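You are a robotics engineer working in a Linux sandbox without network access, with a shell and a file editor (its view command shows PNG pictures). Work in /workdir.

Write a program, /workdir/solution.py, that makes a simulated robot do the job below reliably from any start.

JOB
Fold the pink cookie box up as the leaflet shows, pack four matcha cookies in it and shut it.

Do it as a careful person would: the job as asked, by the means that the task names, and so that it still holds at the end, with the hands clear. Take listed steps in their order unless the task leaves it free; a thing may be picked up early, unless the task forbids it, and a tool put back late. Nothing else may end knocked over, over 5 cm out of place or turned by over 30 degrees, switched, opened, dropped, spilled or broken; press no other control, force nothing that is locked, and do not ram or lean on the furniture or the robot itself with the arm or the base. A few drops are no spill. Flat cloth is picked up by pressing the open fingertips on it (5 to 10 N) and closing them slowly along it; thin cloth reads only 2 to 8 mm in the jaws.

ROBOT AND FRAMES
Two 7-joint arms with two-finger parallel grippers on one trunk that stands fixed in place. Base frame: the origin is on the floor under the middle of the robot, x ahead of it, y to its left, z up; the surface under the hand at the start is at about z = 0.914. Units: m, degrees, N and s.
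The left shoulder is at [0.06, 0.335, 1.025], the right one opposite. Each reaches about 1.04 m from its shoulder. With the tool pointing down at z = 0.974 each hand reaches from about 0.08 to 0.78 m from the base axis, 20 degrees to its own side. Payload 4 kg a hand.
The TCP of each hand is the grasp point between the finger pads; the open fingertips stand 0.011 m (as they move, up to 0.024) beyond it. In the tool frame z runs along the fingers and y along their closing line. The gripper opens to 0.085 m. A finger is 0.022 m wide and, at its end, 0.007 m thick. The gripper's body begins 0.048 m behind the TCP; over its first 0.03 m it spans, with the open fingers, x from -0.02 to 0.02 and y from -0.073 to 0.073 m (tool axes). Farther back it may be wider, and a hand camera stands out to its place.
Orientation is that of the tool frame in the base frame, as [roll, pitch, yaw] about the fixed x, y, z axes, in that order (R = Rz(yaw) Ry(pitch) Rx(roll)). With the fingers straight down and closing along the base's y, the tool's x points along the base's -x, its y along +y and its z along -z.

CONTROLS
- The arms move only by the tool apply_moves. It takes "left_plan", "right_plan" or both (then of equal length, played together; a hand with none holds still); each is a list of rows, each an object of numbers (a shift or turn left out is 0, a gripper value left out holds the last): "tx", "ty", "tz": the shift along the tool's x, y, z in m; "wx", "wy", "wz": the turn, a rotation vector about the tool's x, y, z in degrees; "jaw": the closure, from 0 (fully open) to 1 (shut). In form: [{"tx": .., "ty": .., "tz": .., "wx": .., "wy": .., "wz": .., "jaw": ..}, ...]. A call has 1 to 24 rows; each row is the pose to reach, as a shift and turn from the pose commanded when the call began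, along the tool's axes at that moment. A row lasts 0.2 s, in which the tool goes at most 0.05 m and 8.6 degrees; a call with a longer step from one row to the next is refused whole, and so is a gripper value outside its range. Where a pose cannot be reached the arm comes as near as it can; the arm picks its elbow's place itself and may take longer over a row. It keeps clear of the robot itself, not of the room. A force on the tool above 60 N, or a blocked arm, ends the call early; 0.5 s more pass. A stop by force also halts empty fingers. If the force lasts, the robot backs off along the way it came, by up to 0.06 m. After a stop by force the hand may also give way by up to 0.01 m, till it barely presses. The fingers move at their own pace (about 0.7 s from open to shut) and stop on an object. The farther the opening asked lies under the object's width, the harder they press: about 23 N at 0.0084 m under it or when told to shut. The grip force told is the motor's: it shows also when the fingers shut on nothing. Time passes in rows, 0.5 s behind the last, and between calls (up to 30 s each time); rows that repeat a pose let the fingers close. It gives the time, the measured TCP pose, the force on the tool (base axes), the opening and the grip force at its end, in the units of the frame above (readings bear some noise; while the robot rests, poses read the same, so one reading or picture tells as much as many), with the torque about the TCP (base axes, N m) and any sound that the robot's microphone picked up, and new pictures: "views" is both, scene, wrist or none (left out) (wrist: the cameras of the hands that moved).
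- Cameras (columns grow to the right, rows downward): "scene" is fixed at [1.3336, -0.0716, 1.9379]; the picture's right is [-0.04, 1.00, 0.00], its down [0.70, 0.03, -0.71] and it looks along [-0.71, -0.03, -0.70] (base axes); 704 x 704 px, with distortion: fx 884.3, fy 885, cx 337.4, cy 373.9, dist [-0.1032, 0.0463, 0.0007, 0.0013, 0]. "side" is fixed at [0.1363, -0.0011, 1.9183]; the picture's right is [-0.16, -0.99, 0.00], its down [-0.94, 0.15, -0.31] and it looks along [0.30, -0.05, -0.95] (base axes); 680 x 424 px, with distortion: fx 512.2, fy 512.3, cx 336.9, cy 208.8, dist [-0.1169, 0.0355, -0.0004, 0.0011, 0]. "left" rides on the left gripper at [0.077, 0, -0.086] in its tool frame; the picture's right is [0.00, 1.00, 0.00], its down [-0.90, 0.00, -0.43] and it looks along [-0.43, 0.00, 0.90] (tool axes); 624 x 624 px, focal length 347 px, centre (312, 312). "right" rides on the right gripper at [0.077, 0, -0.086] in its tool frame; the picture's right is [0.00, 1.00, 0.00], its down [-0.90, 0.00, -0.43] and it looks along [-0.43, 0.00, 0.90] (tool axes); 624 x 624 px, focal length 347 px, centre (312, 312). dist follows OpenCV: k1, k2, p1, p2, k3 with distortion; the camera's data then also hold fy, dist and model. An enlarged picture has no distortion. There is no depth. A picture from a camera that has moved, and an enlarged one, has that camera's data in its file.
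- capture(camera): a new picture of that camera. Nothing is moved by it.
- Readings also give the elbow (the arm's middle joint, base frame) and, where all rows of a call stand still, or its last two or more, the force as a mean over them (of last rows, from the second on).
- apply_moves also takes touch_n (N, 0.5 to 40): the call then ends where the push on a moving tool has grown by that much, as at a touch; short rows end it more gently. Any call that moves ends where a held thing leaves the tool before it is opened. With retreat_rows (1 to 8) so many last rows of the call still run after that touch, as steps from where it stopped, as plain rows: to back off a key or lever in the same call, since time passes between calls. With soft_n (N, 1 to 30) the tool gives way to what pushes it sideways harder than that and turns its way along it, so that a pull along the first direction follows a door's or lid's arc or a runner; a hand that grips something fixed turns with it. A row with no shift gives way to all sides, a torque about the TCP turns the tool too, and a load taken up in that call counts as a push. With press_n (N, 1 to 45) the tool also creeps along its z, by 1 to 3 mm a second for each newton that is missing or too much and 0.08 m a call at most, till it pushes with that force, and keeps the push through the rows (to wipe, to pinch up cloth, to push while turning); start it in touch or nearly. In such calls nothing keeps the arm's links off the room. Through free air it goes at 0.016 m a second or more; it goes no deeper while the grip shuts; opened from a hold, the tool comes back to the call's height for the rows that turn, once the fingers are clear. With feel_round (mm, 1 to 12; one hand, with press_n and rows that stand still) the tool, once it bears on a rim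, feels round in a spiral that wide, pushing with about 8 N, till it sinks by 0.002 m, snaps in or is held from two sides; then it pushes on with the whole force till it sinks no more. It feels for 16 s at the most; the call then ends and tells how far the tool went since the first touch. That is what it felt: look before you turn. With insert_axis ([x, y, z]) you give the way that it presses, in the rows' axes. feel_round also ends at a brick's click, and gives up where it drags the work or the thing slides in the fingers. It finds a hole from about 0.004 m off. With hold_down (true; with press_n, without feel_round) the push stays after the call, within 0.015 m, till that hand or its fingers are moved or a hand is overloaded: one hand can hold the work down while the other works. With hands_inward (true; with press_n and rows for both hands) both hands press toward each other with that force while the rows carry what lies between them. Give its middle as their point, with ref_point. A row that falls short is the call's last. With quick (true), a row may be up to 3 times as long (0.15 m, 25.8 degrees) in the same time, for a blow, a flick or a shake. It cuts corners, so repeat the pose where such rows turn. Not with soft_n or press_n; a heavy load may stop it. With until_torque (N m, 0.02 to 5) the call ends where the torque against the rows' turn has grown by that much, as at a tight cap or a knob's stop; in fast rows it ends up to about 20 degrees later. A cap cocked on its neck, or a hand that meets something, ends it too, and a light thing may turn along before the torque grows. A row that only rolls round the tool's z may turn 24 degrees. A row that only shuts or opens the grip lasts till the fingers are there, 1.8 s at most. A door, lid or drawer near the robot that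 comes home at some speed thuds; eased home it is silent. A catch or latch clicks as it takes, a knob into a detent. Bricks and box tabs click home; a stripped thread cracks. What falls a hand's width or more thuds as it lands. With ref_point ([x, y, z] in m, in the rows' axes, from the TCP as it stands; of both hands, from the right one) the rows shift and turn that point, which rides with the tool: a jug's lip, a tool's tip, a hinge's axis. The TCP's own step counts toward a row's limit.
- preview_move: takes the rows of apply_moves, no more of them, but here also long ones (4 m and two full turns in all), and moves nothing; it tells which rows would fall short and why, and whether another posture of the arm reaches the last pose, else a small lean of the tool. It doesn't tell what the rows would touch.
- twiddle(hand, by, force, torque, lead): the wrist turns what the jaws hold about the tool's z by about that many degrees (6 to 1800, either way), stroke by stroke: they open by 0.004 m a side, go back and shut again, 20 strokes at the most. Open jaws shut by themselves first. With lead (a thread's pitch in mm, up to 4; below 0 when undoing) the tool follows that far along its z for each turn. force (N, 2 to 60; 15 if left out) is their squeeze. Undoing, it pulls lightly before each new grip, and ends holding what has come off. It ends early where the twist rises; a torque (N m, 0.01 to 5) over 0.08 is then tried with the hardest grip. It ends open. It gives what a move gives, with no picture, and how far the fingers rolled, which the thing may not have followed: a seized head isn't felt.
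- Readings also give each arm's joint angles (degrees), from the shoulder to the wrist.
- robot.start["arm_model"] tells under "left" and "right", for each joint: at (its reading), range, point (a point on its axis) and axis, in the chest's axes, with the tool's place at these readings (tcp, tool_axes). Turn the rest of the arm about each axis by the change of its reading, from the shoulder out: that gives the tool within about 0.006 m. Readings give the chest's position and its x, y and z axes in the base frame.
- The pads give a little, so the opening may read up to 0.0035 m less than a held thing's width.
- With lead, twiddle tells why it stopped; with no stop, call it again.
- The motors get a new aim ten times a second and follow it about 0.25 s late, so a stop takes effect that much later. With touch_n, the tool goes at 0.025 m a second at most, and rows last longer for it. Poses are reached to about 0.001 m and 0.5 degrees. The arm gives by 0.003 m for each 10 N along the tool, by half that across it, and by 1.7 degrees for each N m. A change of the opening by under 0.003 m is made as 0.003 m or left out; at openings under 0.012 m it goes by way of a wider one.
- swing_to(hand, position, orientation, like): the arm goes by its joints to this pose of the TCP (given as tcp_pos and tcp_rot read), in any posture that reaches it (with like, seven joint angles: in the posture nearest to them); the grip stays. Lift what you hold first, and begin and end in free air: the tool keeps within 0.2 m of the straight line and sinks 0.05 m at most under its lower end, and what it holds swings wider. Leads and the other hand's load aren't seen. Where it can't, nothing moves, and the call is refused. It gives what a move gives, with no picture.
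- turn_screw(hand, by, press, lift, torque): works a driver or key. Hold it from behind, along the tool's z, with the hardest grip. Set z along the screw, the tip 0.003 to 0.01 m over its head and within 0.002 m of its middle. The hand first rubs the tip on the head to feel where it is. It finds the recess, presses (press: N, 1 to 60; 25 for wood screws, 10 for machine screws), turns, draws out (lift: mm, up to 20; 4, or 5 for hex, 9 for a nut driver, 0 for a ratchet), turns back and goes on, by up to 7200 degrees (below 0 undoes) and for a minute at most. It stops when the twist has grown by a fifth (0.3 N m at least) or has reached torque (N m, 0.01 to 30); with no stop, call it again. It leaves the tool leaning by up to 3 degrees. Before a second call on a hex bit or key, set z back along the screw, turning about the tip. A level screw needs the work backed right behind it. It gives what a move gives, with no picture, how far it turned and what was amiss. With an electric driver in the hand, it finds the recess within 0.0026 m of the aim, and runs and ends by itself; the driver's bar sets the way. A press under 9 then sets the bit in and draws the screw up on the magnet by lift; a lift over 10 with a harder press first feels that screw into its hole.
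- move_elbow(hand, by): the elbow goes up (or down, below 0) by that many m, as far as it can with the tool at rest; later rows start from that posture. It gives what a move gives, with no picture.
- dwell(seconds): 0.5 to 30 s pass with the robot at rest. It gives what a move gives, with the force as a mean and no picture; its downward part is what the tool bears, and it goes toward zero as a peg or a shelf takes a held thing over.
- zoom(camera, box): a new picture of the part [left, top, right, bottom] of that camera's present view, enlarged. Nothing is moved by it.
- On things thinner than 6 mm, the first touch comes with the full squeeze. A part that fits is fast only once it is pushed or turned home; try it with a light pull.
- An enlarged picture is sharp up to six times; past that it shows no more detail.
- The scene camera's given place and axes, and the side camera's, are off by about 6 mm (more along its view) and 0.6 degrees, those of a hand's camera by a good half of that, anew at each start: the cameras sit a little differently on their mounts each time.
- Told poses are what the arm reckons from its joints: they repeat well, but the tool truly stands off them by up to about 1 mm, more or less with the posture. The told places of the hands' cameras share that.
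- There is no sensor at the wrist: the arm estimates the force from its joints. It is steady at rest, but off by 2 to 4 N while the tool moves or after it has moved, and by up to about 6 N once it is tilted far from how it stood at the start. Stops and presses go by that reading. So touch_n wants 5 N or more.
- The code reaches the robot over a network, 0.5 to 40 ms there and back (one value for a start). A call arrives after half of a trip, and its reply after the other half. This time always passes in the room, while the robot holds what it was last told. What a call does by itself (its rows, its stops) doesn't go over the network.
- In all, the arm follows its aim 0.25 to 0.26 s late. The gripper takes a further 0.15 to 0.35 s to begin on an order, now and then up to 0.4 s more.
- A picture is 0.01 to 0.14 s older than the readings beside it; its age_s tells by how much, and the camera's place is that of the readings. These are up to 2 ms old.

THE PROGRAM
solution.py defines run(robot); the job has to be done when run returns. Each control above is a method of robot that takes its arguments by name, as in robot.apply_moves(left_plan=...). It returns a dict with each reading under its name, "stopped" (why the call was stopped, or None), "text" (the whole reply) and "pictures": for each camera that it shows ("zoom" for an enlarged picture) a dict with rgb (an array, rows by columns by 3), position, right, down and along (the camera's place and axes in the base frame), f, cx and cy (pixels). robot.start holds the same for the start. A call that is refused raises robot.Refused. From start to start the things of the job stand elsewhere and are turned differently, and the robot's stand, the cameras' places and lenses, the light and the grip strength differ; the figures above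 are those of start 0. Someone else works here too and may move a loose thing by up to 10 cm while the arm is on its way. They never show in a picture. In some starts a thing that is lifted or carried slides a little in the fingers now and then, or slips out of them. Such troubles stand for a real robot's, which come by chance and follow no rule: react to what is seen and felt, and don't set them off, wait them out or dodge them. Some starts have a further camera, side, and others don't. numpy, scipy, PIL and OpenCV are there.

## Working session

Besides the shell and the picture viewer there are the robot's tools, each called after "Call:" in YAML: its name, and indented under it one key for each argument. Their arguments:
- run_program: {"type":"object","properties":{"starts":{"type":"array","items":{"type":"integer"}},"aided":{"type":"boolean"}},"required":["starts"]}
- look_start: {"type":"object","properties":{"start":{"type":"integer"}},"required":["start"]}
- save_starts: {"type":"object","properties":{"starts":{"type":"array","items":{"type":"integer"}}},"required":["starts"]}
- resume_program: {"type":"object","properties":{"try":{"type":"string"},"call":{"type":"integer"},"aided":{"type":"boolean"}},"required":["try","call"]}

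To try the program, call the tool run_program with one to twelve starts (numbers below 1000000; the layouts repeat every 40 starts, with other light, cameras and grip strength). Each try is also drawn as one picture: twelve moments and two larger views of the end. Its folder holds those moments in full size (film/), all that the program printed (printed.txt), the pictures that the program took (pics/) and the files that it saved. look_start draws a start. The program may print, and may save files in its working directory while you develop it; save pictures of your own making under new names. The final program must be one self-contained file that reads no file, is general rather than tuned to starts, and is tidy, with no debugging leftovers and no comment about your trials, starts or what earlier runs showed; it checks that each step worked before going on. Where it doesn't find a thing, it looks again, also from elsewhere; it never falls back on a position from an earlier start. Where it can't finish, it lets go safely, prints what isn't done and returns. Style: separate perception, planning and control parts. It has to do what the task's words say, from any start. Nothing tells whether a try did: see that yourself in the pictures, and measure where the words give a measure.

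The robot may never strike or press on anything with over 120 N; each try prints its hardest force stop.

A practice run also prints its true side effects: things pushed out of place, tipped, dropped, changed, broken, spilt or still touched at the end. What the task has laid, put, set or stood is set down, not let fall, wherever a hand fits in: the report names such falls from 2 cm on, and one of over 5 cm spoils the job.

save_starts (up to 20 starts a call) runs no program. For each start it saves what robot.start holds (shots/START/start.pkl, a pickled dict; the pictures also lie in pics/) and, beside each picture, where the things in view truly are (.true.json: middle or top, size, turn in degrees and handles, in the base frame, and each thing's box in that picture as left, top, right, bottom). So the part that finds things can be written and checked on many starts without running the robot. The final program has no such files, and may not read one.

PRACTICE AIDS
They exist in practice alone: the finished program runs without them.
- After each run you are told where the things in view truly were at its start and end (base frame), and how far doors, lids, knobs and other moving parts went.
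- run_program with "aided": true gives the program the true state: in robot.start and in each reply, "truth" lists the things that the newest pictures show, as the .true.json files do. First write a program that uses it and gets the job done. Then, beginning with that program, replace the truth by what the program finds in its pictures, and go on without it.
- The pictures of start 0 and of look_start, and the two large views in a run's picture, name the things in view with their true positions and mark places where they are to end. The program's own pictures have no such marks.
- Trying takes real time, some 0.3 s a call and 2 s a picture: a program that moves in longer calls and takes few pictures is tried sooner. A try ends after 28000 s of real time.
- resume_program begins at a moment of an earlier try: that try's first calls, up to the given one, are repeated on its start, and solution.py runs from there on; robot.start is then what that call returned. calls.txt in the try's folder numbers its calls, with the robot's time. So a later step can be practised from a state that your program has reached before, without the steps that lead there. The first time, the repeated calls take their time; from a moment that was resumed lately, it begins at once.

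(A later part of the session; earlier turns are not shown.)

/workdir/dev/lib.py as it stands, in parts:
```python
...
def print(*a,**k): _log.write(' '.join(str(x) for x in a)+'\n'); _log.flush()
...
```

```bash
cd /workdir; ls; cat dev/lib.py
```

```text
dev
ed.py
geo.py
kin.py
last.sh
mk.sh
pics
rect.py
runs
sh.py
shots
solution.py
start0
tools_sheet.py
v
import numpy as np, json, time
from scipy.spatial.transform import Rotation as Rot, Slerp
np.set_printoptions(precision=4,suppress=True,linewidth=200)
def unit(v): v=np.asarray(v,float); return v/np.linalg.norm(v)
def rot(axis,deg): return Rot.from_rotvec(unit(axis)*np.radians(deg)).as_matrix()
DOWN=np.diag([-1.,1.,-1.])
def RX(a): return rot([1,0,0],a)
def RY(a): return rot([0,1,0],a)
def RZ(a): return rot([0,0,1],a)
class Rig:
    def __init__(s,robot):
        s.robot=robot; s.lost=set(); s.shown=('left','right'); s.last=robot.start; s.cmd={}; s.truth={}
        for h in ('left','right'): s.sync(h)
        s.note(robot.start)
    def note(s,r):
        s.last=r
        if 'left_elbow' in r and r.get('time_s')!=getattr(s,'_t',None):
            s._t=r['time_s']; _j.write(json.dumps({k:(np.asarray(v).tolist()) for k,v in r.items() if k.endswith(('tcp_pos','tcp_rot','angles','elbow','_force','time_s'))})+'\n'); _j.flush()
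        for t in r.get('truth',[]) or []:
            s.truth[t['name'].replace('pink cookie box','').strip() or 'box']=t
    def meas(s,h): return np.array(s.last[h+'_tcp_pos']),Rot.from_euler('xyz',s.last[h+'_tcp_rot'],degrees=True).as_matrix()
    def sync(s,h): s.cmd[h]=s.meas(h)
    def line(s,a,b,n):
        rv=Rot.from_matrix(a[1].T@b[1]).as_rotvec()
        return [(a[0]+(b[0]-a[0])*k/n,a[1]@Rot.from_rotvec(rv*k/n).as_matrix()) for k in range(1,n+1)]
    def need(s,a,b,step,turn):
        return max(1,int(np.ceil(max(np.linalg.norm(a[0]-b[0])/step,np.degrees(Rot.from_matrix(a[1].T@b[1]).magnitude())/turn)-1e-6)))
    def go(s,left=None,right=None,jl=None,jr=None,step=0.04,turn=8,hold=0,**kw):
        way={h:(w if isinstance(w,list) else [w]) for h,w in (('left',left),('right',right)) if w is not None}
        jaw={'left':jl,'right':jr}
        for h in jaw:
            if jaw[h] is not None and h not in way: way[h]=[s.cmd[h]]
        m=max(len(w) for w in way.values())
        for h in way: way[h]=[s.cmd[h]]+way[h]+[way[h][-1]]*(m-len(way[h]))
        rows={h:[] for h in way}
        for i in range(m):
            n=max(s.need(w[i],w[i+1],step,turn) for w in way.values())
            for h,w in way.items(): rows[h]+=[q+tuple(w[i+1][2:]) for q in s.line(w[i],w[i+1],n)]
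        for h in rows: rows[h]+=[rows[h][-1]]*hold
        N=len(next(iter(rows.values())))
        for k in range(0,N,24):
            args=dict(kw)
            if k+24<N: args.pop('views',None)
            for h in rows:
                p0,R0=s.cmd[h]; out=[]
                for p,R,*J in rows[h][k:k+24]:
                    t=R0.T@(p-p0); w=np.degrees(Rot.from_matrix(R0.T@R).as_rotvec())
                    d=dict(zip(('tx','ty','tz','wx','wy','wz'),map(float,[*t,*w])))
                    if jaw[h] is not None: d['jaw']=float(jaw[h])
                    if J: d['jaw']=float(np.clip(J[0],0,1))
                    out.append(d)
                args[h+'_plan']=out
            r=s.robot.apply_moves(**args); s.note(r)
            for h in rows: s.cmd[h]=rows[h][min(k+24,N)-1][:2]
            if r.get('heard'): print('HEARD',r['heard'])
            if r['stopped'] or 'press_n' in kw or 'soft_n' in kw:
                if r['stopped']: print('STOP',r['stopped'][:70])
                for h in rows: s.sync(h); s.lost.add(h)
                if r['stopped']: break
            for h in rows:
                e=np.linalg.norm(s.meas(h)[0]-s.cmd[h][0]); a=np.degrees(Rot.from_matrix(s.meas(h)[1].T@s.cmd[h][1]).magnitude())
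                if e>0.025 or a>8:
                    print('OFF',h,round(e*1000,1),round(a,1),[l for l in r['text'].split('\n') if not l.startswith(('left_','right_','chest','time'))]); s.sync(h); return r
        return r
    def frame(s):
        b=s.truth['box']; th=b['yaw']-180
        s.c=np.array([*b['centre'][:2],0.914]); s.B=RZ(th)
    def P(s,x,y,z,R=np.eye(3),tip=0.0):
        Rw=s.B@R@DOWN
        return (s.c+s.B@np.array([x,y,z])/1000-Rw[:,2]*tip/1000,Rw)
    def local(s,h,tip=0.0):
        p,R=s.meas(h); return s.B.T@(p+R[:,2]*tip/1000-s.c)*1000
    def press(s,h,n=15):
        ax=s.cmd[h][1].T@np.array([0,0,-1.])
        return s.go(**{h:s.cmd[h]},hold=8,press_n=n,hold_down=True,insert_axis=[float(v) for v in ax])
    def show(s,tag=''):
        r=s.last
        print(tag,'t=%.1f'%r['time_s'],*['%s %s F%s o%.1f'%(h[0].upper(),np.round(s.local(h,24),1),np.round(s.B.T@np.array(r[h+'_force']),1),r[h+'_opening']*1000) for h in s.shown])
        if r.get('truth'):
            out=[]
            for t in r['truth']:
                n=t['name'].replace('pink cookie box','').strip()
                if 'now' in t and abs(t['now'])>0.5: out.append('%s=%d'%(''.join(w[0] for w in n.split()) if ' ' in n else n,t['now']))
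                elif n=='': out.append('box%s y%d t%d'%(np.round(s.B.T@(np.array(t['centre'])-s.c)*1000).astype(int),t['yaw'],t['tilt']))
            print('    ',' '.join(sorted(out)))
    def snap(s,cam='scene',tag=None):
        r=s.robot.capture(camera=cam); tr=r.get('truth')
        s.last={**s.last,'truth':tr}; s.note(s.last)
        if tag: s.show(tag)
        return r['pictures'][cam]
_log=open('log.txt','w'); _j=open('joints.txt','w')
def print(*a,**k): _log.write(' '.join(str(x) for x in a)+'\n'); _log.flush()
def project(cam,P):
    d=np.asarray(P)-np.array(cam['position']); x=d@np.array(cam['right']); y=d@np.array(cam['down']); z=d@np.array(cam['along'])
    x=x/z;y=y/z
    if 'dist' in cam:
        k1,k2,p1,p2,k3=cam['dist'][:5]; r2=x*x+y*y; g=1+k1*r2+k2*r2*r2+k3*r2**3
        x,y=x*g+2*p1*x*y+p2*(r2+2*x*x), y*g+p1*(r2+2*y*y)+2*p2*x*y
    return np.stack([cam['f']*x+cam['cx'],cam.get('fy',cam['f'])*y+cam['cy']],-1)
def zoom(g,cam,xyz,half=60,tag=None):
    c=g.snap(cam); u,v=project(c,g.P(*xyz)[0]); H,W=c['rgb'].shape[:2]
    r=g.robot.zoom(camera=cam,box=[int(max(0,u-half)),int(max(0,v-half)),int(min(W,u+half)),int(min(H,v+half))])
    g.last={**g.last,'truth':r.get('truth')}; g.note(g.last)
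    if tag: g.show(tag)
def tiplen(op):
    y=37-(85.4-op)/2
    return 11+np.sqrt(57.5**2-y*y)-44.0
def jawfor(op): return 1-op/85.

def free(g,h,dz=25):
    p,R=g.cmd[h]; g.go(**{h:(p+[0,0,dz/1000],R)},step=.02); g.sync(h)
def state(g,tag):
    g.snap('left'); a=g.last['truth']; g.snap('right'); b=g.last['truth']; g.snap('scene'); c=g.last['truth']
    g.last['truth']=list({t['name']:t for t in a+b+c}.values()); g.show(tag)
def lift(g,h,hinge,out,L,R,half=11,force=13,upto=130,dwell=15,shift=None):
    hinge=np.array(hinge,float); out=np.array(out,float)
    def pt(d,z,sh=0): q=hinge+out*(d+half)+sh; return g.P(q[0],q[1],z,R,24)
    def push(): return (g.B.T@np.array(g.last[h+'_force']))[:2]@out
    def at(a,pre,ov):
        sh=0 if shift is None else np.array(shift)*np.clip((a-50)/50,0,1)
        a=np.radians(a)
        if a<np.pi/2: return pt(L*np.cos(a)-pre+1.5*np.sin(a),L*np.sin(a)-ov,sh)
        r=L-ov
        return pt(r*np.cos(a)+1.5*np.sin(a)-pre,1.5+r*np.sin(a)-1.5*np.cos(a),sh)
    g.go(**{h:pt(L+6,6)}); pre=force*0.4
    for k in range(4):
        g.go(**{h:[pt(L+5,6),pt(L+5,-.7)]},step=.004); f0=push()
        for i in range(3):
            g.go(**{h:at(0,pre,.7)},step=.003); f=push()-f0
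            if f>force-1.5: break
            pre+=(force-f)*0.6
        g.show('pre %.1f'%pre)
        g.go(**{h:[at(a,pre*np.cos(np.radians(a))**2,.7) for a in range(4,38,4)]},step=.005); g.snap(h,'stroke')
        if push()-f0>4: break
        g.go(**{h:pt(L+5,25)})
    g.go(**{h:[at(36,-16,.7),pt(L+5,1)]},step=.01)
    if upto:
        g.go(**{h:[at(a,np.interp(a,[15,30,60],[3,6,2]),11) for a in np.linspace(14,upto,18)]},step=.008)
        if dwell: g.note(g.robot.dwell(seconds=dwell))
        g.snap(h,'top')
        g.go(**{h:[at(a,0,8) for a in np.linspace(upto,60,6)]+[pt(L,60)]},step=.01)
def ear(g,h,sx,sy,side,upto,R,ztip=18,r=42,dwell=5):
    s=np.radians(side); up=np.array([sx*np.cos(s),0,np.sin(s)]); inw=np.array([-sx*np.sin(s),0,np.cos(s)]); al=np.array([0,sy,0.])
    H=np.array([sx*76.5,sy*78.3,1.5]); Rt=R@DOWN
    F=np.array([[x,y,-z] for x in(-11,11) for y in (-7,7) for z in range(0,38,2)])@Rt.T
    def at(a,gap=0):
        a=np.radians(a); u=al*np.cos(a)+inw*np.sin(a); n=-al*np.sin(a)+inw*np.cos(a)
        p=H+u*r; p=p+up*(ztip+max(0,u[2]*r*0.7)-p[2])/up[2]; nh=unit([n[0],n[1],0])
        Q=F+p-H; k=(Q@up<50); p=p-nh*((Q[k]@n).max()+1.5+gap)/(nh@n)
        return p
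    p=at(-18,6); g.go(**{h:[g.P(p[0],p[1],75,R,24),g.P(*p,R,24)]})
    g.go(**{h:[g.P(*at(a),R,24) for a in np.linspace(-18,upto,20)]},step=.01)
    if dwell: g.note(g.robot.dwell(seconds=dwell))
    g.snap(h,'eartop')
    p=at(80); g.go(**{h:[g.P(*at(a),R,24) for a in np.linspace(upto,80,6)]+[g.P(p[0],p[1],80,R,24)]},step=.02)
def chain(g,h,half=7,force=8,X=0):
    def at(a,pre,ov):
        t=np.radians(a); e=np.array([81.6,1.5])+sum(l*np.array([np.cos(k*t),np.sin(k*t)]) for l,k in ((50,1),(6.6,1.5),(47.3,2)))+1.5*np.array([np.sin(2*t),-np.cos(2*t)])
        return g.P(X,e[0]-pre+half,e[1]-ov,np.eye(3),24)
    def push(): return (g.B.T@np.array(g.last[h+'_force']))[1]
    g.go(**{h:[at(0,-8,-70),at(0,-8,-6)]}); pre=force*.5
    for k in range(4):
        g.go(**{h:[at(0,-6,-6),at(0,-6,.7)]},step=.004); f0=push()
        for i in range(3):
            g.go(**{h:at(0,pre,.7)},step=.003); f=push()-f0
            if f>force-1.5: break
            pre+=(force-f)*0.6
        g.show('pre %.1f'%pre)
        g.go(**{h:[at(a,pre,.7) for a in range(2,26,2)]},step=.006); g.snap(h,'stroke')
        if push()-f0>2.5: break
        g.go(**{h:at(10,-20,0)})
    g.go(**{h:[at(a,pre,np.interp(a,[25,50],[.7,14])) for a in range(26,52,4)]},step=.008); g.snap(h,'s50')
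    def wall(a,r=40):
        t=np.radians(a); return tipat(g,X,81.6+r*np.cos(t)+1.5*np.sin(t),1.5+r*np.sin(t)-1.5*np.cos(t),25,0,-7)
    g.go(**{h:[tipat(g,X,120,45,25,0,-7)]+[wall(a) for a in range(55,96,5)]},step=.008); 
    g.note(g.robot.dwell(seconds=15)); state(g,'up')
    g.go(**{h:[tipat(g,X,125,45,25,0,-7),tipat(g,X,160,80,20,0,-7)]},step=.02); state(g,'rel')
def roll(g,phi,X=0,gap=1):
    f=np.radians(phi); wt=np.radians(min(96,max(phi/2,phi-14))); r=np.interp(phi,[100,150],[33,40])
    c=np.array([81.6-6.6*np.sin(wt),51.5+6.6*np.cos(wt)])
    if phi>156: c=np.array([75.3,3+52*np.cos(np.pi-f)])
    b=c+r*np.array([-np.sin(f),np.cos(f)])+1.5*np.array([np.cos(f),np.sin(f)])
    if phi<100:
        lean=20; op=55; off=-op/2-np.interp(phi,[90,120],[7,0])
    else:
        a=np.array([83.1+gap*(phi<175),min(33,b[1])]); d=a-b; op=np.linalg.norm(d); lean=np.degrees(np.arctan2(-d[1],d[0])); off=-op/2
    return tipat(g,X,b[0],b[1],lean,op,off)
def persist(g,h,pose,**k):
    for i in range(3):
        r=g.go(**{h:pose},**k)
        if not r['stopped']: break
def tipat(g,X,y,z,lean,op,off):
    T=RX(-lean); p,R=g.P(X,y,z,T,tiplen(op)-.5)
    return (p-g.B@T@np.array([0,off/1000,0]),R,jawfor(op))
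def about(g,pose,pt,Rl):
    """pose turned about box-frame point pt (mm) by box-frame rotation Rl"""
    c=g.c+g.B@np.array(pt)/1000; W=g.B@Rl@g.B.T
    return (c+W@(pose[0]-c),W@pose[1])
def reframe(g):
    g.snap('scene'); g.frame()
def extra(g):
    t=[l for l in g.last['text'].split('\n') if not l.startswith(('left_','right_','chest','time','left joints','right joints'))]
    if t: print('  TXT',t)
def st(g,tag,cam='right'):
    extra(g); g.snap(cam,tag)
def tiltfront(g,h='left',y=-10,top=70):
    R=RZ(90)
    g.go(**{h:g.P(-78,y,80,R,24),'j'+h[0]:jawfor(35)},hold=2)
    g.go(**{h:g.P(-77,y,14,R,24)}); g.go(**{'j'+h[0]:1},hold=5)
    p0=g.cmd[h]
    def tl(a): p,Rr=about(g,p0,(0,81.6,1.5),RX(-a)); return (p-[0,0,0.001*min(1,a/10)],Rr)
    g.go(**{h:[tl(a) for a in np.linspace(0,top,15)[1:]]},step=.012,hold=10); st(g,'tilt',h)
    g.go(**{h:[tl(a) for a in np.linspace(top,0,15)[1:]]},step=.012)
    g.go(**{'j'+h[0]:jawfor(35)},hold=4); g.go(**{h:g.P(-77,y,90,R,24)})
def rollover(g,X=0):
    def first(a):
        t=np.radians(a); l=np.radians(20)
        if a<70: y,z=81.6+107*np.cos(t)-18*np.sin(l)+1.5*np.sin(t),1.5+107*np.sin(t)-18*np.cos(l)
        else: y,z=81.6+90*np.cos(t)+1.5*np.sin(t),1.5+90*np.sin(t)
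        return y,z
    y,z=first(28)
    g.go(left=tipat(g,X,y+20,110,20,55,-34.5)); g.go(left=tipat(g,X,y+20,z,20,55,-34.5))
    g.go(left=[tipat(g,X,*first(a),20,55,-34.5) for a in range(28,92,6)],step=.012); st(g,'wallup')
    for f in (30,60,90,110,130,150,160,170,180):
        persist(g,'left',roll(g,f),step=.005,hold=2); st(g,'f%d'%f)
def tiltback(g,h='left',y=10,top=88,lean=40,dwell=10):
    R=RX(-lean)@RZ(90)
    g.go(**{h:g.P(-76.5,y+55*np.tan(np.radians(lean)),80,R,24),'j'+h[0]:jawfor(35)},hold=2)
    g.go(**{h:g.P(-76.5,y,22,R,24)}); g.go(**{'j'+h[0]:1},hold=5)
    p0=g.cmd[h]
    def tl(a): p,Rr=about(g,p0,(0,-81.6,1.5),RX(a)); return (p-[0,0,0.001*min(1,a/10)],Rr)
    g.go(**{h:[tl(a) for a in np.linspace(0,top,15)[1:]]},step=.012); g.note(g.robot.dwell(seconds=dwell)); state(g,'tilt')
    g.go(**{h:[tl(a) for a in np.linspace(top,0,15)[1:]]},step=.012); state(g,'down')
def elbow(g,h,by=0.3):
    e=g.last[h+'_elbow']; g.note(g.robot.move_elbow(hand=h,by=by)); print('elbow',h,e,'->',g.last[h+'_elbow'])
def lidpt(b,l,r,out=0):
    b=np.radians(b); l=b+np.radians(l)
    return np.array([-81.6,1.5])+50*np.array([-np.cos(b),np.sin(b)])+r*np.array([-np.cos(l),np.sin(l)])+(1.5+out)*np.array([-np.sin(l),-np.cos(l)])
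def fin(g,y,z,lean,X=0):
    T=RX(lean); p,R=g.P(X,y,z,T@RZ(-90),23.5); return (p-g.B@T@np.array([0,.011,0]),R)
```

```bash
cd /workdir; cat mk.sh last.sh ed.py sh.py rect.py kin.py; ls runs | tail -10; cat solution.py | tail -60
```

```text
#!/bin/bash
cat dev/lib.py - > solution.py
#!/bin/bash
d=$(ls -d runs/* | tail -1); echo $d; cat $d/log.txt | sed "s/ o0.0//g; s/ t0//; $HIDE" | tr -s ' ' | sed -z 's/\n box/ box/g'; tail -5 $d/printed.txt; date
def replace_def(name,src,path='dev/lib.py'):
    import re
    s=open(path).read()
    m=re.search(r'^def %s\(.*?(?=^\S|\Z)'%name,s[0:],re.S|re.M) if False else None
    i=s.find('\ndef %s('%name)
    if i<0: s+=src
    else:
        m=re.search(r'\n\S',s[i+1:]); j=i+1+m.start()+1 if m else len(s)
        s=s[:i+1]+src+s[j:]
    open(path,'w').write(s)
def remake():
    t=open('solution.py').read(); open('solution.py','w').write(open('dev/lib.py').read()+t[t.index('def run(robot)'):])
import sys,glob,os
from tools_sheet import *
# sh.py cols size pattern-or-number ...
cols=int(sys.argv[1]); size=int(sys.argv[2]); d=os.environ.get('RUN') or sorted(glob.glob('runs/*'))[-1]
if not os.path.isdir(d): d=glob.glob('runs/%s_*'%d)[0]
fs=[]
for p in sys.argv[3:]: fs+=sorted(glob.glob(f'{d}/pics/*{p}*.png' if '/' not in p else f'{d}/{p}*.png'))
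fs=[f for f in fs if not os.path.basename(f).startswith('000')] or fs
def br(im):
    a=np.asarray(im.convert('RGB')).astype(float); return Image.fromarray((255*(a/255)**0.7).astype(np.uint8))
sheet([br(Image.open(f)) for f in fs],cols,'v/a.png',[os.path.basename(f) for f in fs],size)
import json, numpy as np, pickle, cv2, glob
def project(cam,P):
    d=P-np.array(cam['position']); x=d@np.array(cam['right']); y=d@np.array(cam['down']); z=d@np.array(cam['along'])
    x=x/z;y=y/z
    if 'dist' in cam:
        k1,k2,p1,p2,k3=cam['dist'][:5]; r2=x*x+y*y; g=1+k1*r2+k2*r2*r2+k3*r2**3
        x,y=x*g+2*p1*x*y+p2*(r2+2*x*x), y*g+p1*(r2+2*y*y)+2*p2*x*y
    return np.stack([cam['f']*x+cam['cx'],cam.get('fy',cam['f'])*y+cam['cy']],-1)
def ortho(cam,c,th,xr,yr,res,z):
    X,Y=np.meshgrid(np.arange(*xr,res),np.arange(*yr,res),indexing='ij')
    P=np.stack([c[0]+np.cos(th)*X-np.sin(th)*Y,c[1]+np.sin(th)*X+np.cos(th)*Y,0*X+z],-1)
    uv=project(cam,P).astype(np.float32)-0.5
    return cv2.remap(cam['rgb'],uv[...,0],uv[...,1],cv2.INTER_LINEAR)
def truth(s):
    T={}
    for f in glob.glob(f'shots/{s}/pics/*.true.json'):
        for x in json.load(open(f))['things']: T[x['name']]=x
    b=T['pink cookie box']; return np.array(b['centre'][:2]),np.radians(b['yaw']-180)
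if __name__=='__main__':
    from tools_sheet import *
    ims=[]
    for s in range(20):
        d=pickle.load(open(f'shots/{s}/start.pkl','rb')); c,th=truth(s)
        ims.append(Image.fromarray(ortho(d['pictures']['side'],c,th,(-.3,.5),(-.5,.55),.0025,.917)))
    sheet(ims,4,'v/a.png',list(range(20)))
import numpy as np, pickle, json
from scipy.spatial.transform import Rotation as Rot
def rod(a,t):
    K=np.array([[0,-a[2],a[1]],[a[2],0,-a[0]],[-a[1],a[0],0]]); return np.eye(3)+np.sin(t)*K+(1-np.cos(t))*K@K
class Arm:
    def __init__(s,start,h):
        m=start['arm_model'][h]; s.at=np.radians(m['at']); s.lim=np.radians(m['range']); s.pt=np.array(m['point']); s.ax=np.array(m['axis']); s.ax/=np.linalg.norm(s.ax,axis=1)[:,None]
        s.tcp=np.array(m['tcp']); s.R0=np.array(m['tool_axes']).T; s.o=np.array(start['chest position'])
    def fk(s,q):
        R=np.eye(3); t=np.zeros(3); P=[];A=[]
        for i in range(7):
            P.append(R@s.pt[i]+t); A.append(R@s.ax[i]); Ri=rod(s.ax[i],q[i]-s.at[i]); t=t+R@(s.pt[i]-Ri@s.pt[i]); R=R@Ri
        p=R@s.tcp+t; P=np.array(P);A=np.array(A)
        J=np.vstack([np.cross(A,p-P).T,A.T])
        return p+s.o,R@s.R0,J,P+s.o
    def swivel(s,q):
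        P=s.fk(q)[3]; S,E,W=P[1],P[3],P[5]; u=(W-S)/np.linalg.norm(W-S); up=np.array([0,0,1.])-u*u[2]; up/=np.linalg.norm(up); lf=np.cross(up,u)
        return np.degrees(np.arctan2((E-S)@lf,(E-S)@up))
    def step(s,q,p,R,w=1,n=30,W=np.ones(7)):
        for i in range(n):
            p0,R0,J,_=s.fk(q); e=np.r_[p-p0,Rot.from_matrix(R@R0.T).as_rotvec()]
            if np.abs(e).max()<1e-5: break
            e*=min(1,0.03/np.abs(e).max()); Jw=J*W
            q=q+W*(Jw.T@np.linalg.solve(Jw@Jw.T+1e-5*np.eye(6),e))
        return q
if __name__=='__main__':
    import sys,glob
    np.set_printoptions(precision=3,suppress=True,linewidth=200)
    d=glob.glob('runs/%s_*'%sys.argv[1])[0]; st=pickle.load(open('shots/%s/start.pkl'%d.split('start')[1],'rb'))
    L=[json.loads(l) for l in open(d+'/joints.txt')]
    for h in sys.argv[2:]:
        a=Arm(st,h); prev=None
        for r in L:
            q=np.radians(r[h+'_joint angles']); p,R,J,P=a.fk(q)
            if prev is not None and np.abs(q-prev).max()<.03: continue
            qq=q if prev is None else a.step(prev,p,R,n=200)
            print(h[0],'%.0f'%r['time_s'],np.round(np.degrees(q)).astype(int),'p',p,'z',np.round(R[:,2],2),'err %.1f'%(1000*np.linalg.norm(p-r[h+'_tcp_pos'])),'sw %.0f pinv %.0f'%(a.swivel(q),a.swivel(qq))); prev=q
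020_start8
021_start8
022_start8
023_start8
024_start8
025_start8
026_start8
027_start8
028_start8
029_start8
    c=g.c+g.B@np.array(pt)/1000; W=g.B@Rl@g.B.T
    return (c+W@(pose[0]-c),W@pose[1])
def reframe(g):
    g.snap('scene'); g.frame()
def extra(g):
    t=[l for l in g.last['text'].split('\n') if not l.startswith(('left_','right_','chest','time','left joints','right joints'))]
    if t: print('  TXT',t)
def st(g,tag,cam='right'):
    extra(g); g.snap(cam,tag)
def tiltfront(g,h='left',y=-10,top=70):
    R=RZ(90)
    g.go(**{h:g.P(-78,y,80,R,24),'j'+h[0]:jawfor(35)},hold=2)
    g.go(**{h:g.P(-77,y,14,R,24)}); g.go(**{'j'+h[0]:1},hold=5)
    p0=g.cmd[h]
    def tl(a): p,Rr=about(g,p0,(0,81.6,1.5),RX(-a)); return (p-[0,0,0.001*min(1,a/10)],Rr)
    g.go(**{h:[tl(a) for a in np.linspace(0,top,15)[1:]]},step=.012,hold=10); st(g,'tilt',h)
    g.go(**{h:[tl(a) for a in np.linspace(top,0,15)[1:]]},step=.012)
    g.go(**{'j'+h[0]:jawfor(35)},hold=4); g.go(**{h:g.P(-77,y,90,R,24)})
def rollover(g,X=0):
    def first(a):
        t=np.radians(a); l=np.radians(20)
        if a<70: y,z=81.6+107*np.cos(t)-18*np.sin(l)+1.5*np.sin(t),1.5+107*np.sin(t)-18*np.cos(l)
        else: y,z=81.6+90*np.cos(t)+1.5*np.sin(t),1.5+90*np.sin(t)
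        return y,z
    y,z=first(28)
    g.go(left=tipat(g,X,y+20,110,20,55,-34.5)); g.go(left=tipat(g,X,y+20,z,20,55,-34.5))
    g.go(left=[tipat(g,X,*first(a),20,55,-34.5) for a in range(28,92,6)],step=.012); st(g,'wallup')
    for f in (30,60,90,110,130,150,160,170,180):
        persist(g,'left',roll(g,f),step=.005,hold=2); st(g,'f%d'%f)
def tiltback(g,h='left',y=10,top=88,lean=40,dwell=10):
    R=RX(-lean)@RZ(90)
    g.go(**{h:g.P(-76.5,y+55*np.tan(np.radians(lean)),80,R,24),'j'+h[0]:jawfor(35)},hold=2)
    g.go(**{h:g.P(-76.5,y,22,R,24)}); g.go(**{'j'+h[0]:1},hold=5)
    p0=g.cmd[h]
    def tl(a): p,Rr=about(g,p0,(0,-81.6,1.5),RX(a)); return (p-[0,0,0.001*min(1,a/10)],Rr)
    g.go(**{h:[tl(a) for a in np.linspace(0,top,15)[1:]]},step=.012); g.note(g.robot.dwell(seconds=dwell)); state(g,'tilt')
    g.go(**{h:[tl(a) for a in np.linspace(top,0,15)[1:]]},step=.012); state(g,'down')
def elbow(g,h,by=0.3):
    e=g.last[h+'_elbow']; g.note(g.robot.move_elbow(hand=h,by=by)); print('elbow',h,e,'->',g.last[h+'_elbow'])
def lidpt(b,l,r,out=0):
    b=np.radians(b); l=b+np.radians(l)
    return np.array([-81.6,1.5])+50*np.array([-np.cos(b),np.sin(b)])+r*np.array([-np.cos(l),np.sin(l)])+(1.5+out)*np.array([-np.sin(l),-np.cos(l)])
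def fin(g,y,z,lean,X=0):
    T=RX(lean); p,R=g.P(X,y,z,T@RZ(-90),23.5); return (p-g.B@T@np.array([0,.011,0]),R)
def run(robot):
    g=Rig(robot); g.frame(); g.shown=('right',); h='right'
    LR=RX(-20)
    g.go(left=g.P(20,120,120,LR),right=[g.P(-140,-40,150),g.P(-140,-40,150,RZ(-90)),g.P(-140,-40,150,RZ(-180))],jr=1,jl=1)
    g.go(left=g.P(0,35,8,LR,24)); g.press('left',30); elbow(g,h)
    def trial(R,half,sx,N,top,step,z0=-.7):
        g.snap(h); g.frame(); L=126.5+half
        g.go(right=[g.P(sx*(L+5),-20,20,R,24),g.P(sx*(L+5),-20,4,R,24)]); g.go(right=[g.P(sx*(L+5),-20,z0,R,24),g.P(sx*(L-2),-20,z0,R,24)],step=.003); g.show('touch')
        p,Rw=g.cmd[h]; ax=[float(v) for v in Rw.T@g.B@[-sx,0,0]]
        n=int(top/step); rows=[(p,Rw)]*6+[(p+[0,0,top/1000*k/n],Rw) for k in range(1,n+1)]
        g.go(right=rows,press_n=N,insert_axis=ax); extra(g); g.snap(h,'N%d step%.1f'%(N,step))
        p,Rw=g.cmd[h]; g.go(right=(p+g.B@[sx*.02,0,0.005],Rw)); g.sync(h); g.snap(h,'rel')
    for N,step in ((9,1.5),(12,1.5),(15,1.5),(12,4)): trial(RZ(-180),11,-1,N,12,step)
    g.go(right=g.P(-150,-40,100,RZ(-270),24))
    for N,step in ((9,1.5),(12,1.5),(15,1.5)): trial(RZ(-270),7,-1,N,12,step)
    trial(RZ(-270),7,-1,13,28,2)
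```

View /workdir/start0/pics/000_scene.png

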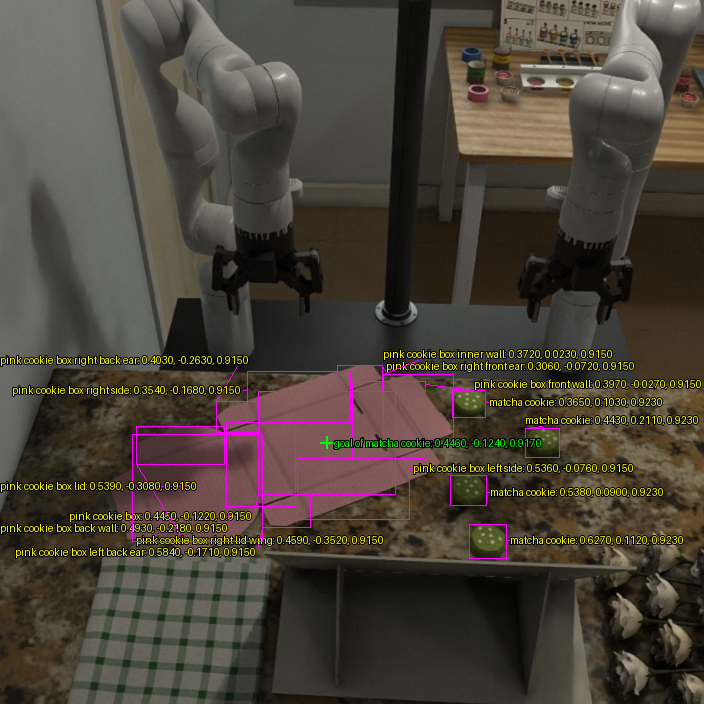

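```bash
cd /workdir; ls runs/021_start8 runs/022_start8; cat runs/021_start8/log.txt | head -70; cat shots/8/pics/000_scene.true.json | python3 -c "
import json,sys
for t in json.load(sys.stdin)['things']: print({k:v for k,v in t.items() if k!='box'})"
```

```text
runs/021_start8:
calls.txt
film
film.png
log.txt
pics
printed.txt
solution.py

runs/022_start8:
calls.txt
film
film.png
log.txt
pics
printed.txt
solution.py
hold t=5.5 R [-141.     0.3   76.8] F[ 1.  -0.2  1.2] o0.0
     box[0 0 1] y-173 t0
pre 8.2 t=10.0 R [-136.6   -0.    -0.4] F[-11.7  -1.6   5.1] o0.0
     box[ 1 -1  1] y-173 t0
stroke t=12.3 R [-124.2   -0.1   28.9] F[ 0.3 -1.6  0.9] o0.0
     box[ 2 -1  1] y-173 t0 rs=0
pre 10.1 t=17.1 R [-135.3    0.6   -0.2] F[-12.   -0.7   3.6] o0.0
     box[ 2 -1  1] y-173 t0
stroke t=19.5 R [-126.7   -0.1   27.6] F[-6.  -1.8 -0.1] o0.0
     box[ 3 -1  1] y-173 t0 rs=34
top t=42.9 R [-52.  -43.9  23.5] F[-4.8  0.1  8.5] o0.0
     box[ 4 -2  1] y-173 t0 rbe=-27 rfe=-27 rs=146
near t=47.0 R [-138.1    0.3   60.6] F[ 0.7 -0.1 -0.4] o0.0
     box[ 4 -2  1] y-173 t0 rbe=-13 rfe=-13 rs=87
pre 7.3 t=54.2 R [135.6 -20.7   1.5] F[12.3  1.   0.6] o0.0
     box[-1 -1  1] y-173 t0 ls=2 rbe=-13 rfe=-13 rs=87
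stroke t=56.6 R [123.7 -19.1  29.4] F[ 0.7 -1.   0.9] o0.0
     box[-2 -1  1] y-173 t0 ls=2 rbe=-13 rfe=-13 rs=87
pre 8.3 t=61.5 R [134.7 -20.4   2.1] F[12.7  1.3  0.6] o0.0
     box[-2 -1  1] y-174 t0 ls=5 rbe=-13 rfe=-13 rs=87
stroke t=63.8 R [125.  -20.4  28.6] F[ 5.3 -0.4 -2.1] o0.0
     box[-2 -2  1] y-174 t0 ls=37 rbe=-13 rfe=-13 rs=87
top t=86.0 R [ 52.3 -43.4  25.6] F[5.  1.3 7. ] o0.0
     box[-3 -2  1] y-174 t0 lbe=-21 lfe=-21 ls=143 rbe=-13 rfe=-13 rs=87
far t=89.7 R [136.8 -19.   60.5] F[ 1.3 -0.8 -0.6] o0.0
     box[-3 -2  1] y-174 t0 lbe=-9 lfe=-9 ls=85 rbe=-13 rfe=-13 rs=87
eartop t=101.4 R [ 49.  -43.7  19. ] F[ 1.2 -0.3  1.1] o0.0
     box[1 0 1] y-174 t0 lbe=155 lfe=-9 ls=80 rbe=-13 rfe=-13 rs=87
eartop t=117.1 R [-49.8 -44.1  18.4] F[1.  0.8 0.9] o0.0
     box[1 0 1] y-174 t0 lbe=90 lfe=-9 ls=80 rbe=158 rfe=-13 rs=81
backears t=119.4 R [-38.4 -96.3  79.8] F[ 0.6 -1.4 -0.8] o0.0
     box[1 0 1] y-174 t0 lbe=90 lfe=-9 ls=80 rbe=92 rfe=-13 rs=81
eartop t=137.7 L [44.3 50.  18.7] F[ 1.1 -0.2 -0.2] o0.0
     box[0 0 1] y-174 t0 lbe=90 lfe=147 ls=82 rbe=92 rfe=-13 rs=81
eartop t=152.4 L [-43.9  49.5  19.3] F[ 2.1  0.3 -1.2] o0.0
     box[1 0 1] y-174 t0 lbe=90 lfe=86 ls=81 rbe=92 rfe=148 rs=84
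ears t=154.8 L [-38.1  96.9  80. ] F[ 0.9 -0.1 -0.6] o0.0
     box[1 0 1] y-174 t0 lbe=90 lfe=86 ls=81 rbe=92 rfe=86 rs=82
OFF right 72.7 0.3 ['right hand out of reach, approached as far as the arm can: row 8 (row 8: joint 6, 7 at its end (1 is at the shoulder); short by 0.037 m and 0.0 degrees)', "right joints allow a turn about the tool's z of: [360.0, 0.0]"]
tilt t=172.5 L [-76.8  62.5  91.1] F[ 0.2 -1.6  2.5] o2.7
     box[ 1 53 78] y-175 t68 bw=-2 fw=67 iw=0 lbe=90 lfe=84 ls=81 rbe=92 rfe=88 rs=89 wt=1
held t=187.9 L [ -0.3 201.4 130.6] F[ 1.1  0.3 -0.5] o34.7
     box[0 0 1] y-174 t0 fw=32 iw=0 lbe=90 lfe=84 ls=81 rbe=92 rfe=85 rs=87 wt=1
wallup t=193.6 L [  0.5 117.4  75.9] F[ 1.5  1.9 -0.6] o54.7
     box[0 0 1] y-174 t0 fw=84 iw=4 lbe=90 lfe=88 ls=81 rbe=92 rfe=89 rs=87 wt=5
f30 t=195.6 L [ 0.8 95.8 72.6] F[-0.   2.5  0. ] o55.1
     box[0 1 1] y-174 t0 fw=90 iw=10 lbe=90 lfe=91 ls=81 rbe=92 rfe=90 rs=87 wt=12
f60 t=197.3 L [ 0.8 80.  62. ] F[1.1 0.9 2.8] o55.8
     box[0 1 1] y-174 t0 fw=90 iw=13 lbe=90 lfe=94 ls=81 rbe=92 rfe=90 rs=87 wt=37
f90 t=199.0 L [ 0.8 72.7 45.2] F[1.4 1.9 4.6] o55.8
     box[0 1 1] y-174 t0 fw=90 iw=13 lbe=90 lfe=98 ls=84 rbe=92 rfe=90 rs=88 wt=67
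f110 t=200.5 L [ 0.7 62.9 41.5] F[2.7 1.3 3.7] o42.8
     box[0 1 1] y-174 t0 fw=90 iw=12 lbe=90 lfe=96 ls=89 rbe=92 rfe=90 rs=89 wt=85
f130 t=201.8 L [ 0.7 65.4 36.7] F[1.4 2.5 7.2] o37.1
     box[0 1 1] y-174 t0 fw=90 iw=17 lbe=90 lfe=93 ls=90 rbe=92 rfe=90 rs=90 wt=98
STOP stopped in row 4 (left hand): the held thing left the tool; the comman
  TXT ['stopped in row 4 (left hand): the held thing left the tool; the commanded pose is now the measured one']
f150 t=203.5 L [ 0.6 69.2 29.2] F[-0.5  1.5  0.8] o28.6
     box[0 1 1] y-174 t0 fw=90 iw=38 lbe=90 lfe=91 ls=90 rbe=92 rfe=90 rs=90 wt=97
STOP stopped in row 4 (left hand): the held thing left the tool; the comman
  TXT ['stopped in row 4 (left hand): the held thing left the tool; the commanded pose is now the measured one']
f165 t=205.1 L [ 0.7 73.4 25. ] F[-0.8 -0.3 -0.9] o20.4
     box[0 1 1] y-174 t0 fw=90 iw=58 lbe=90 lfe=90 ls=90 rbe=92 rfe=89 rs=90 wt=97
f180 t=206.4 L [ 0.8 74.8 24.9] F[ 1.3 -5.2  9.9] o18.7
     box[0 1 1] y-174 t0 fw=88 iw=62 lbe=90 lfe=89 ls=90 rbe=92 rfe=89 rs=90 wt=96
shut t=208.1 L [ 0.9 74.9 24.9] F[ 1.2 -5.   9.8] o18.7
     box[0 1 1] y-174 t0 fw=88 iw=63 lbe=90 lfe=89 ls=90 rbe=92 rfe=89 rs=90 wt=96
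open t=210.3 L [ 1.8 75.  26.8] F[ 0.5 -1.4  2.1] o29.9
     box[0 1 1] y-174 t0 fw=88 iw=50 lbe=90 lfe=89 ls=90 rbe=92 rfe=89 rs=90 wt=95
off t=211.2 L [ 0.3 78.6 89.5] F[ 0.2  0.5 -1.6] o29.9
{'name': 'pink cookie box', 'centre': [0.527, -0.097, 0.915], 'size': [0.153, 0.163, 0.003], 'yaw': -173.0, 'tilt': 0, 'foot_top_z': [0.914, 0.917]}
{'name': 'matcha cookie', 'centre': [0.478, 0.173, 0.923], 'size': [0.05, 0.049, 0.018], 'yaw': 11.0, 'tilt': 0, 'foot_top_z': [0.914, 0.932]}
{'name': 'pink cookie box inside', 'top': [0.527, -0.099, 0.917], 'size': [0.126, 0.126], 'yaw': -173.0}
{'name': 'matcha cookie', 'centre': [0.656, 0.108, 0.923], 'size': [0.05, 0.049, 0.018], 'yaw': 101.0, 'tilt': 0, 'foot_top_z': [0.914, 0.932]}
{'name': 'matcha cookie', 'centre': [0.575, 0.214, 0.923], 'size': [0.05, 0.049, 0.018], 'yaw': 64.0, 'tilt': 0, 'foot_top_z': [0.914, 0.932]}
{'name': 'matcha cookie', 'centre': [0.464, 0.263, 0.923], 'size': [0.05, 0.049, 0.018], 'yaw': -75.0, 'tilt': 0, 'foot_top_z': [0.914, 0.932]}
{'name': 'pink cookie box right side', 'centre': [0.426, -0.109, 0.915], 'moves': 'turns', 'axis': [-0.11, 0.99, 0.0], 'pivot': [0.451, -0.106, 0.915], 'now': -0.0, 'shut_open': [90.0, 0.0]}
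{'name': 'pink cookie box right back ear', 'centre': [0.438, -0.215, 0.915], 'handles': [[0.445, -0.235, 0.915]], 'moves': 'turns', 'axis': [-0.99, -0.11, 0.0], 'pivot': [0.434, -0.187, 0.915], 'now': 0.0, 'shut_open': [90.0, 0.0]}
{'name': 'pink cookie box right front ear', 'centre': [0.414, -0.002, 0.915], 'handles': [[0.416, 0.021, 0.915]], 'moves': 'turns', 'axis': [0.99, 0.11, 0.0], 'pivot': [0.417, -0.031, 0.915], 'now': -0.0, 'shut_open': [90.0, 0.0]}
{'name': 'pink cookie box back wall', 'centre': [0.539, -0.203, 0.915], 'moves': 'turns', 'axis': [-0.99, -0.11, 0.0], 'pivot': [0.536, -0.178, 0.915], 'now': -0.0, 'shut_open': [90.0, 0.0]}
{'name': 'pink cookie box front wall', 'centre': [0.515, 0.009, 0.915], 'moves': 'turns', 'axis': [0.99, 0.11, 0.0], 'pivot': [0.518, -0.016, 0.915], 'now': -0.0, 'shut_open': [90.0, 0.0]}
{'name': 'pink cookie box wall top', 'centre': [0.512, 0.037, 0.915], 'moves': 'turns', 'axis': [0.99, 0.11, 0.0], 'pivot': [0.512, 0.033, 0.915], 'now': -0.0, 'shut_open': [90.0, 0.0]}
{'name': 'pink cookie box left side', 'centre': [0.628, -0.086, 0.915], 'moves': 'turns', 'axis': [0.11, -0.99, 0.0], 'pivot': [0.603, -0.089, 0.915], 'now': -0.0, 'shut_open': [90.0, 0.0]}
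{'name': 'pink cookie box inner wall', 'centre': [0.508, 0.065, 0.915], 'handles': [[0.507, 0.081, 0.915]], 'moves': 'turns', 'axis': [0.99, 0.11, 0.0], 'pivot': [0.511, 0.04, 0.915], 'now': 0.0, 'shut_open': [90.0, 0.0]}
{'name': 'pink cookie box left back ear', 'centre': [0.64, -0.191, 0.915], 'handles': [[0.633, -0.214, 0.915]], 'moves': 'turns', 'axis': [-0.99, -0.11, 0.0], 'pivot': [0.638, -0.163, 0.915], 'now': 0.0, 'shut_open': [90.0, 0.0]}
{'name': 'pink cookie box right lid wing', 'centre': [0.461, -0.318, 0.915], 'handles': [[0.447, -0.331, 0.915]], 'moves': 'turns', 'axis': [-0.11, 0.99, 0.0], 'pivot': [0.479, -0.313, 0.915], 'now': 0.0, 'shut_open': [90.0, 0.0]}
```

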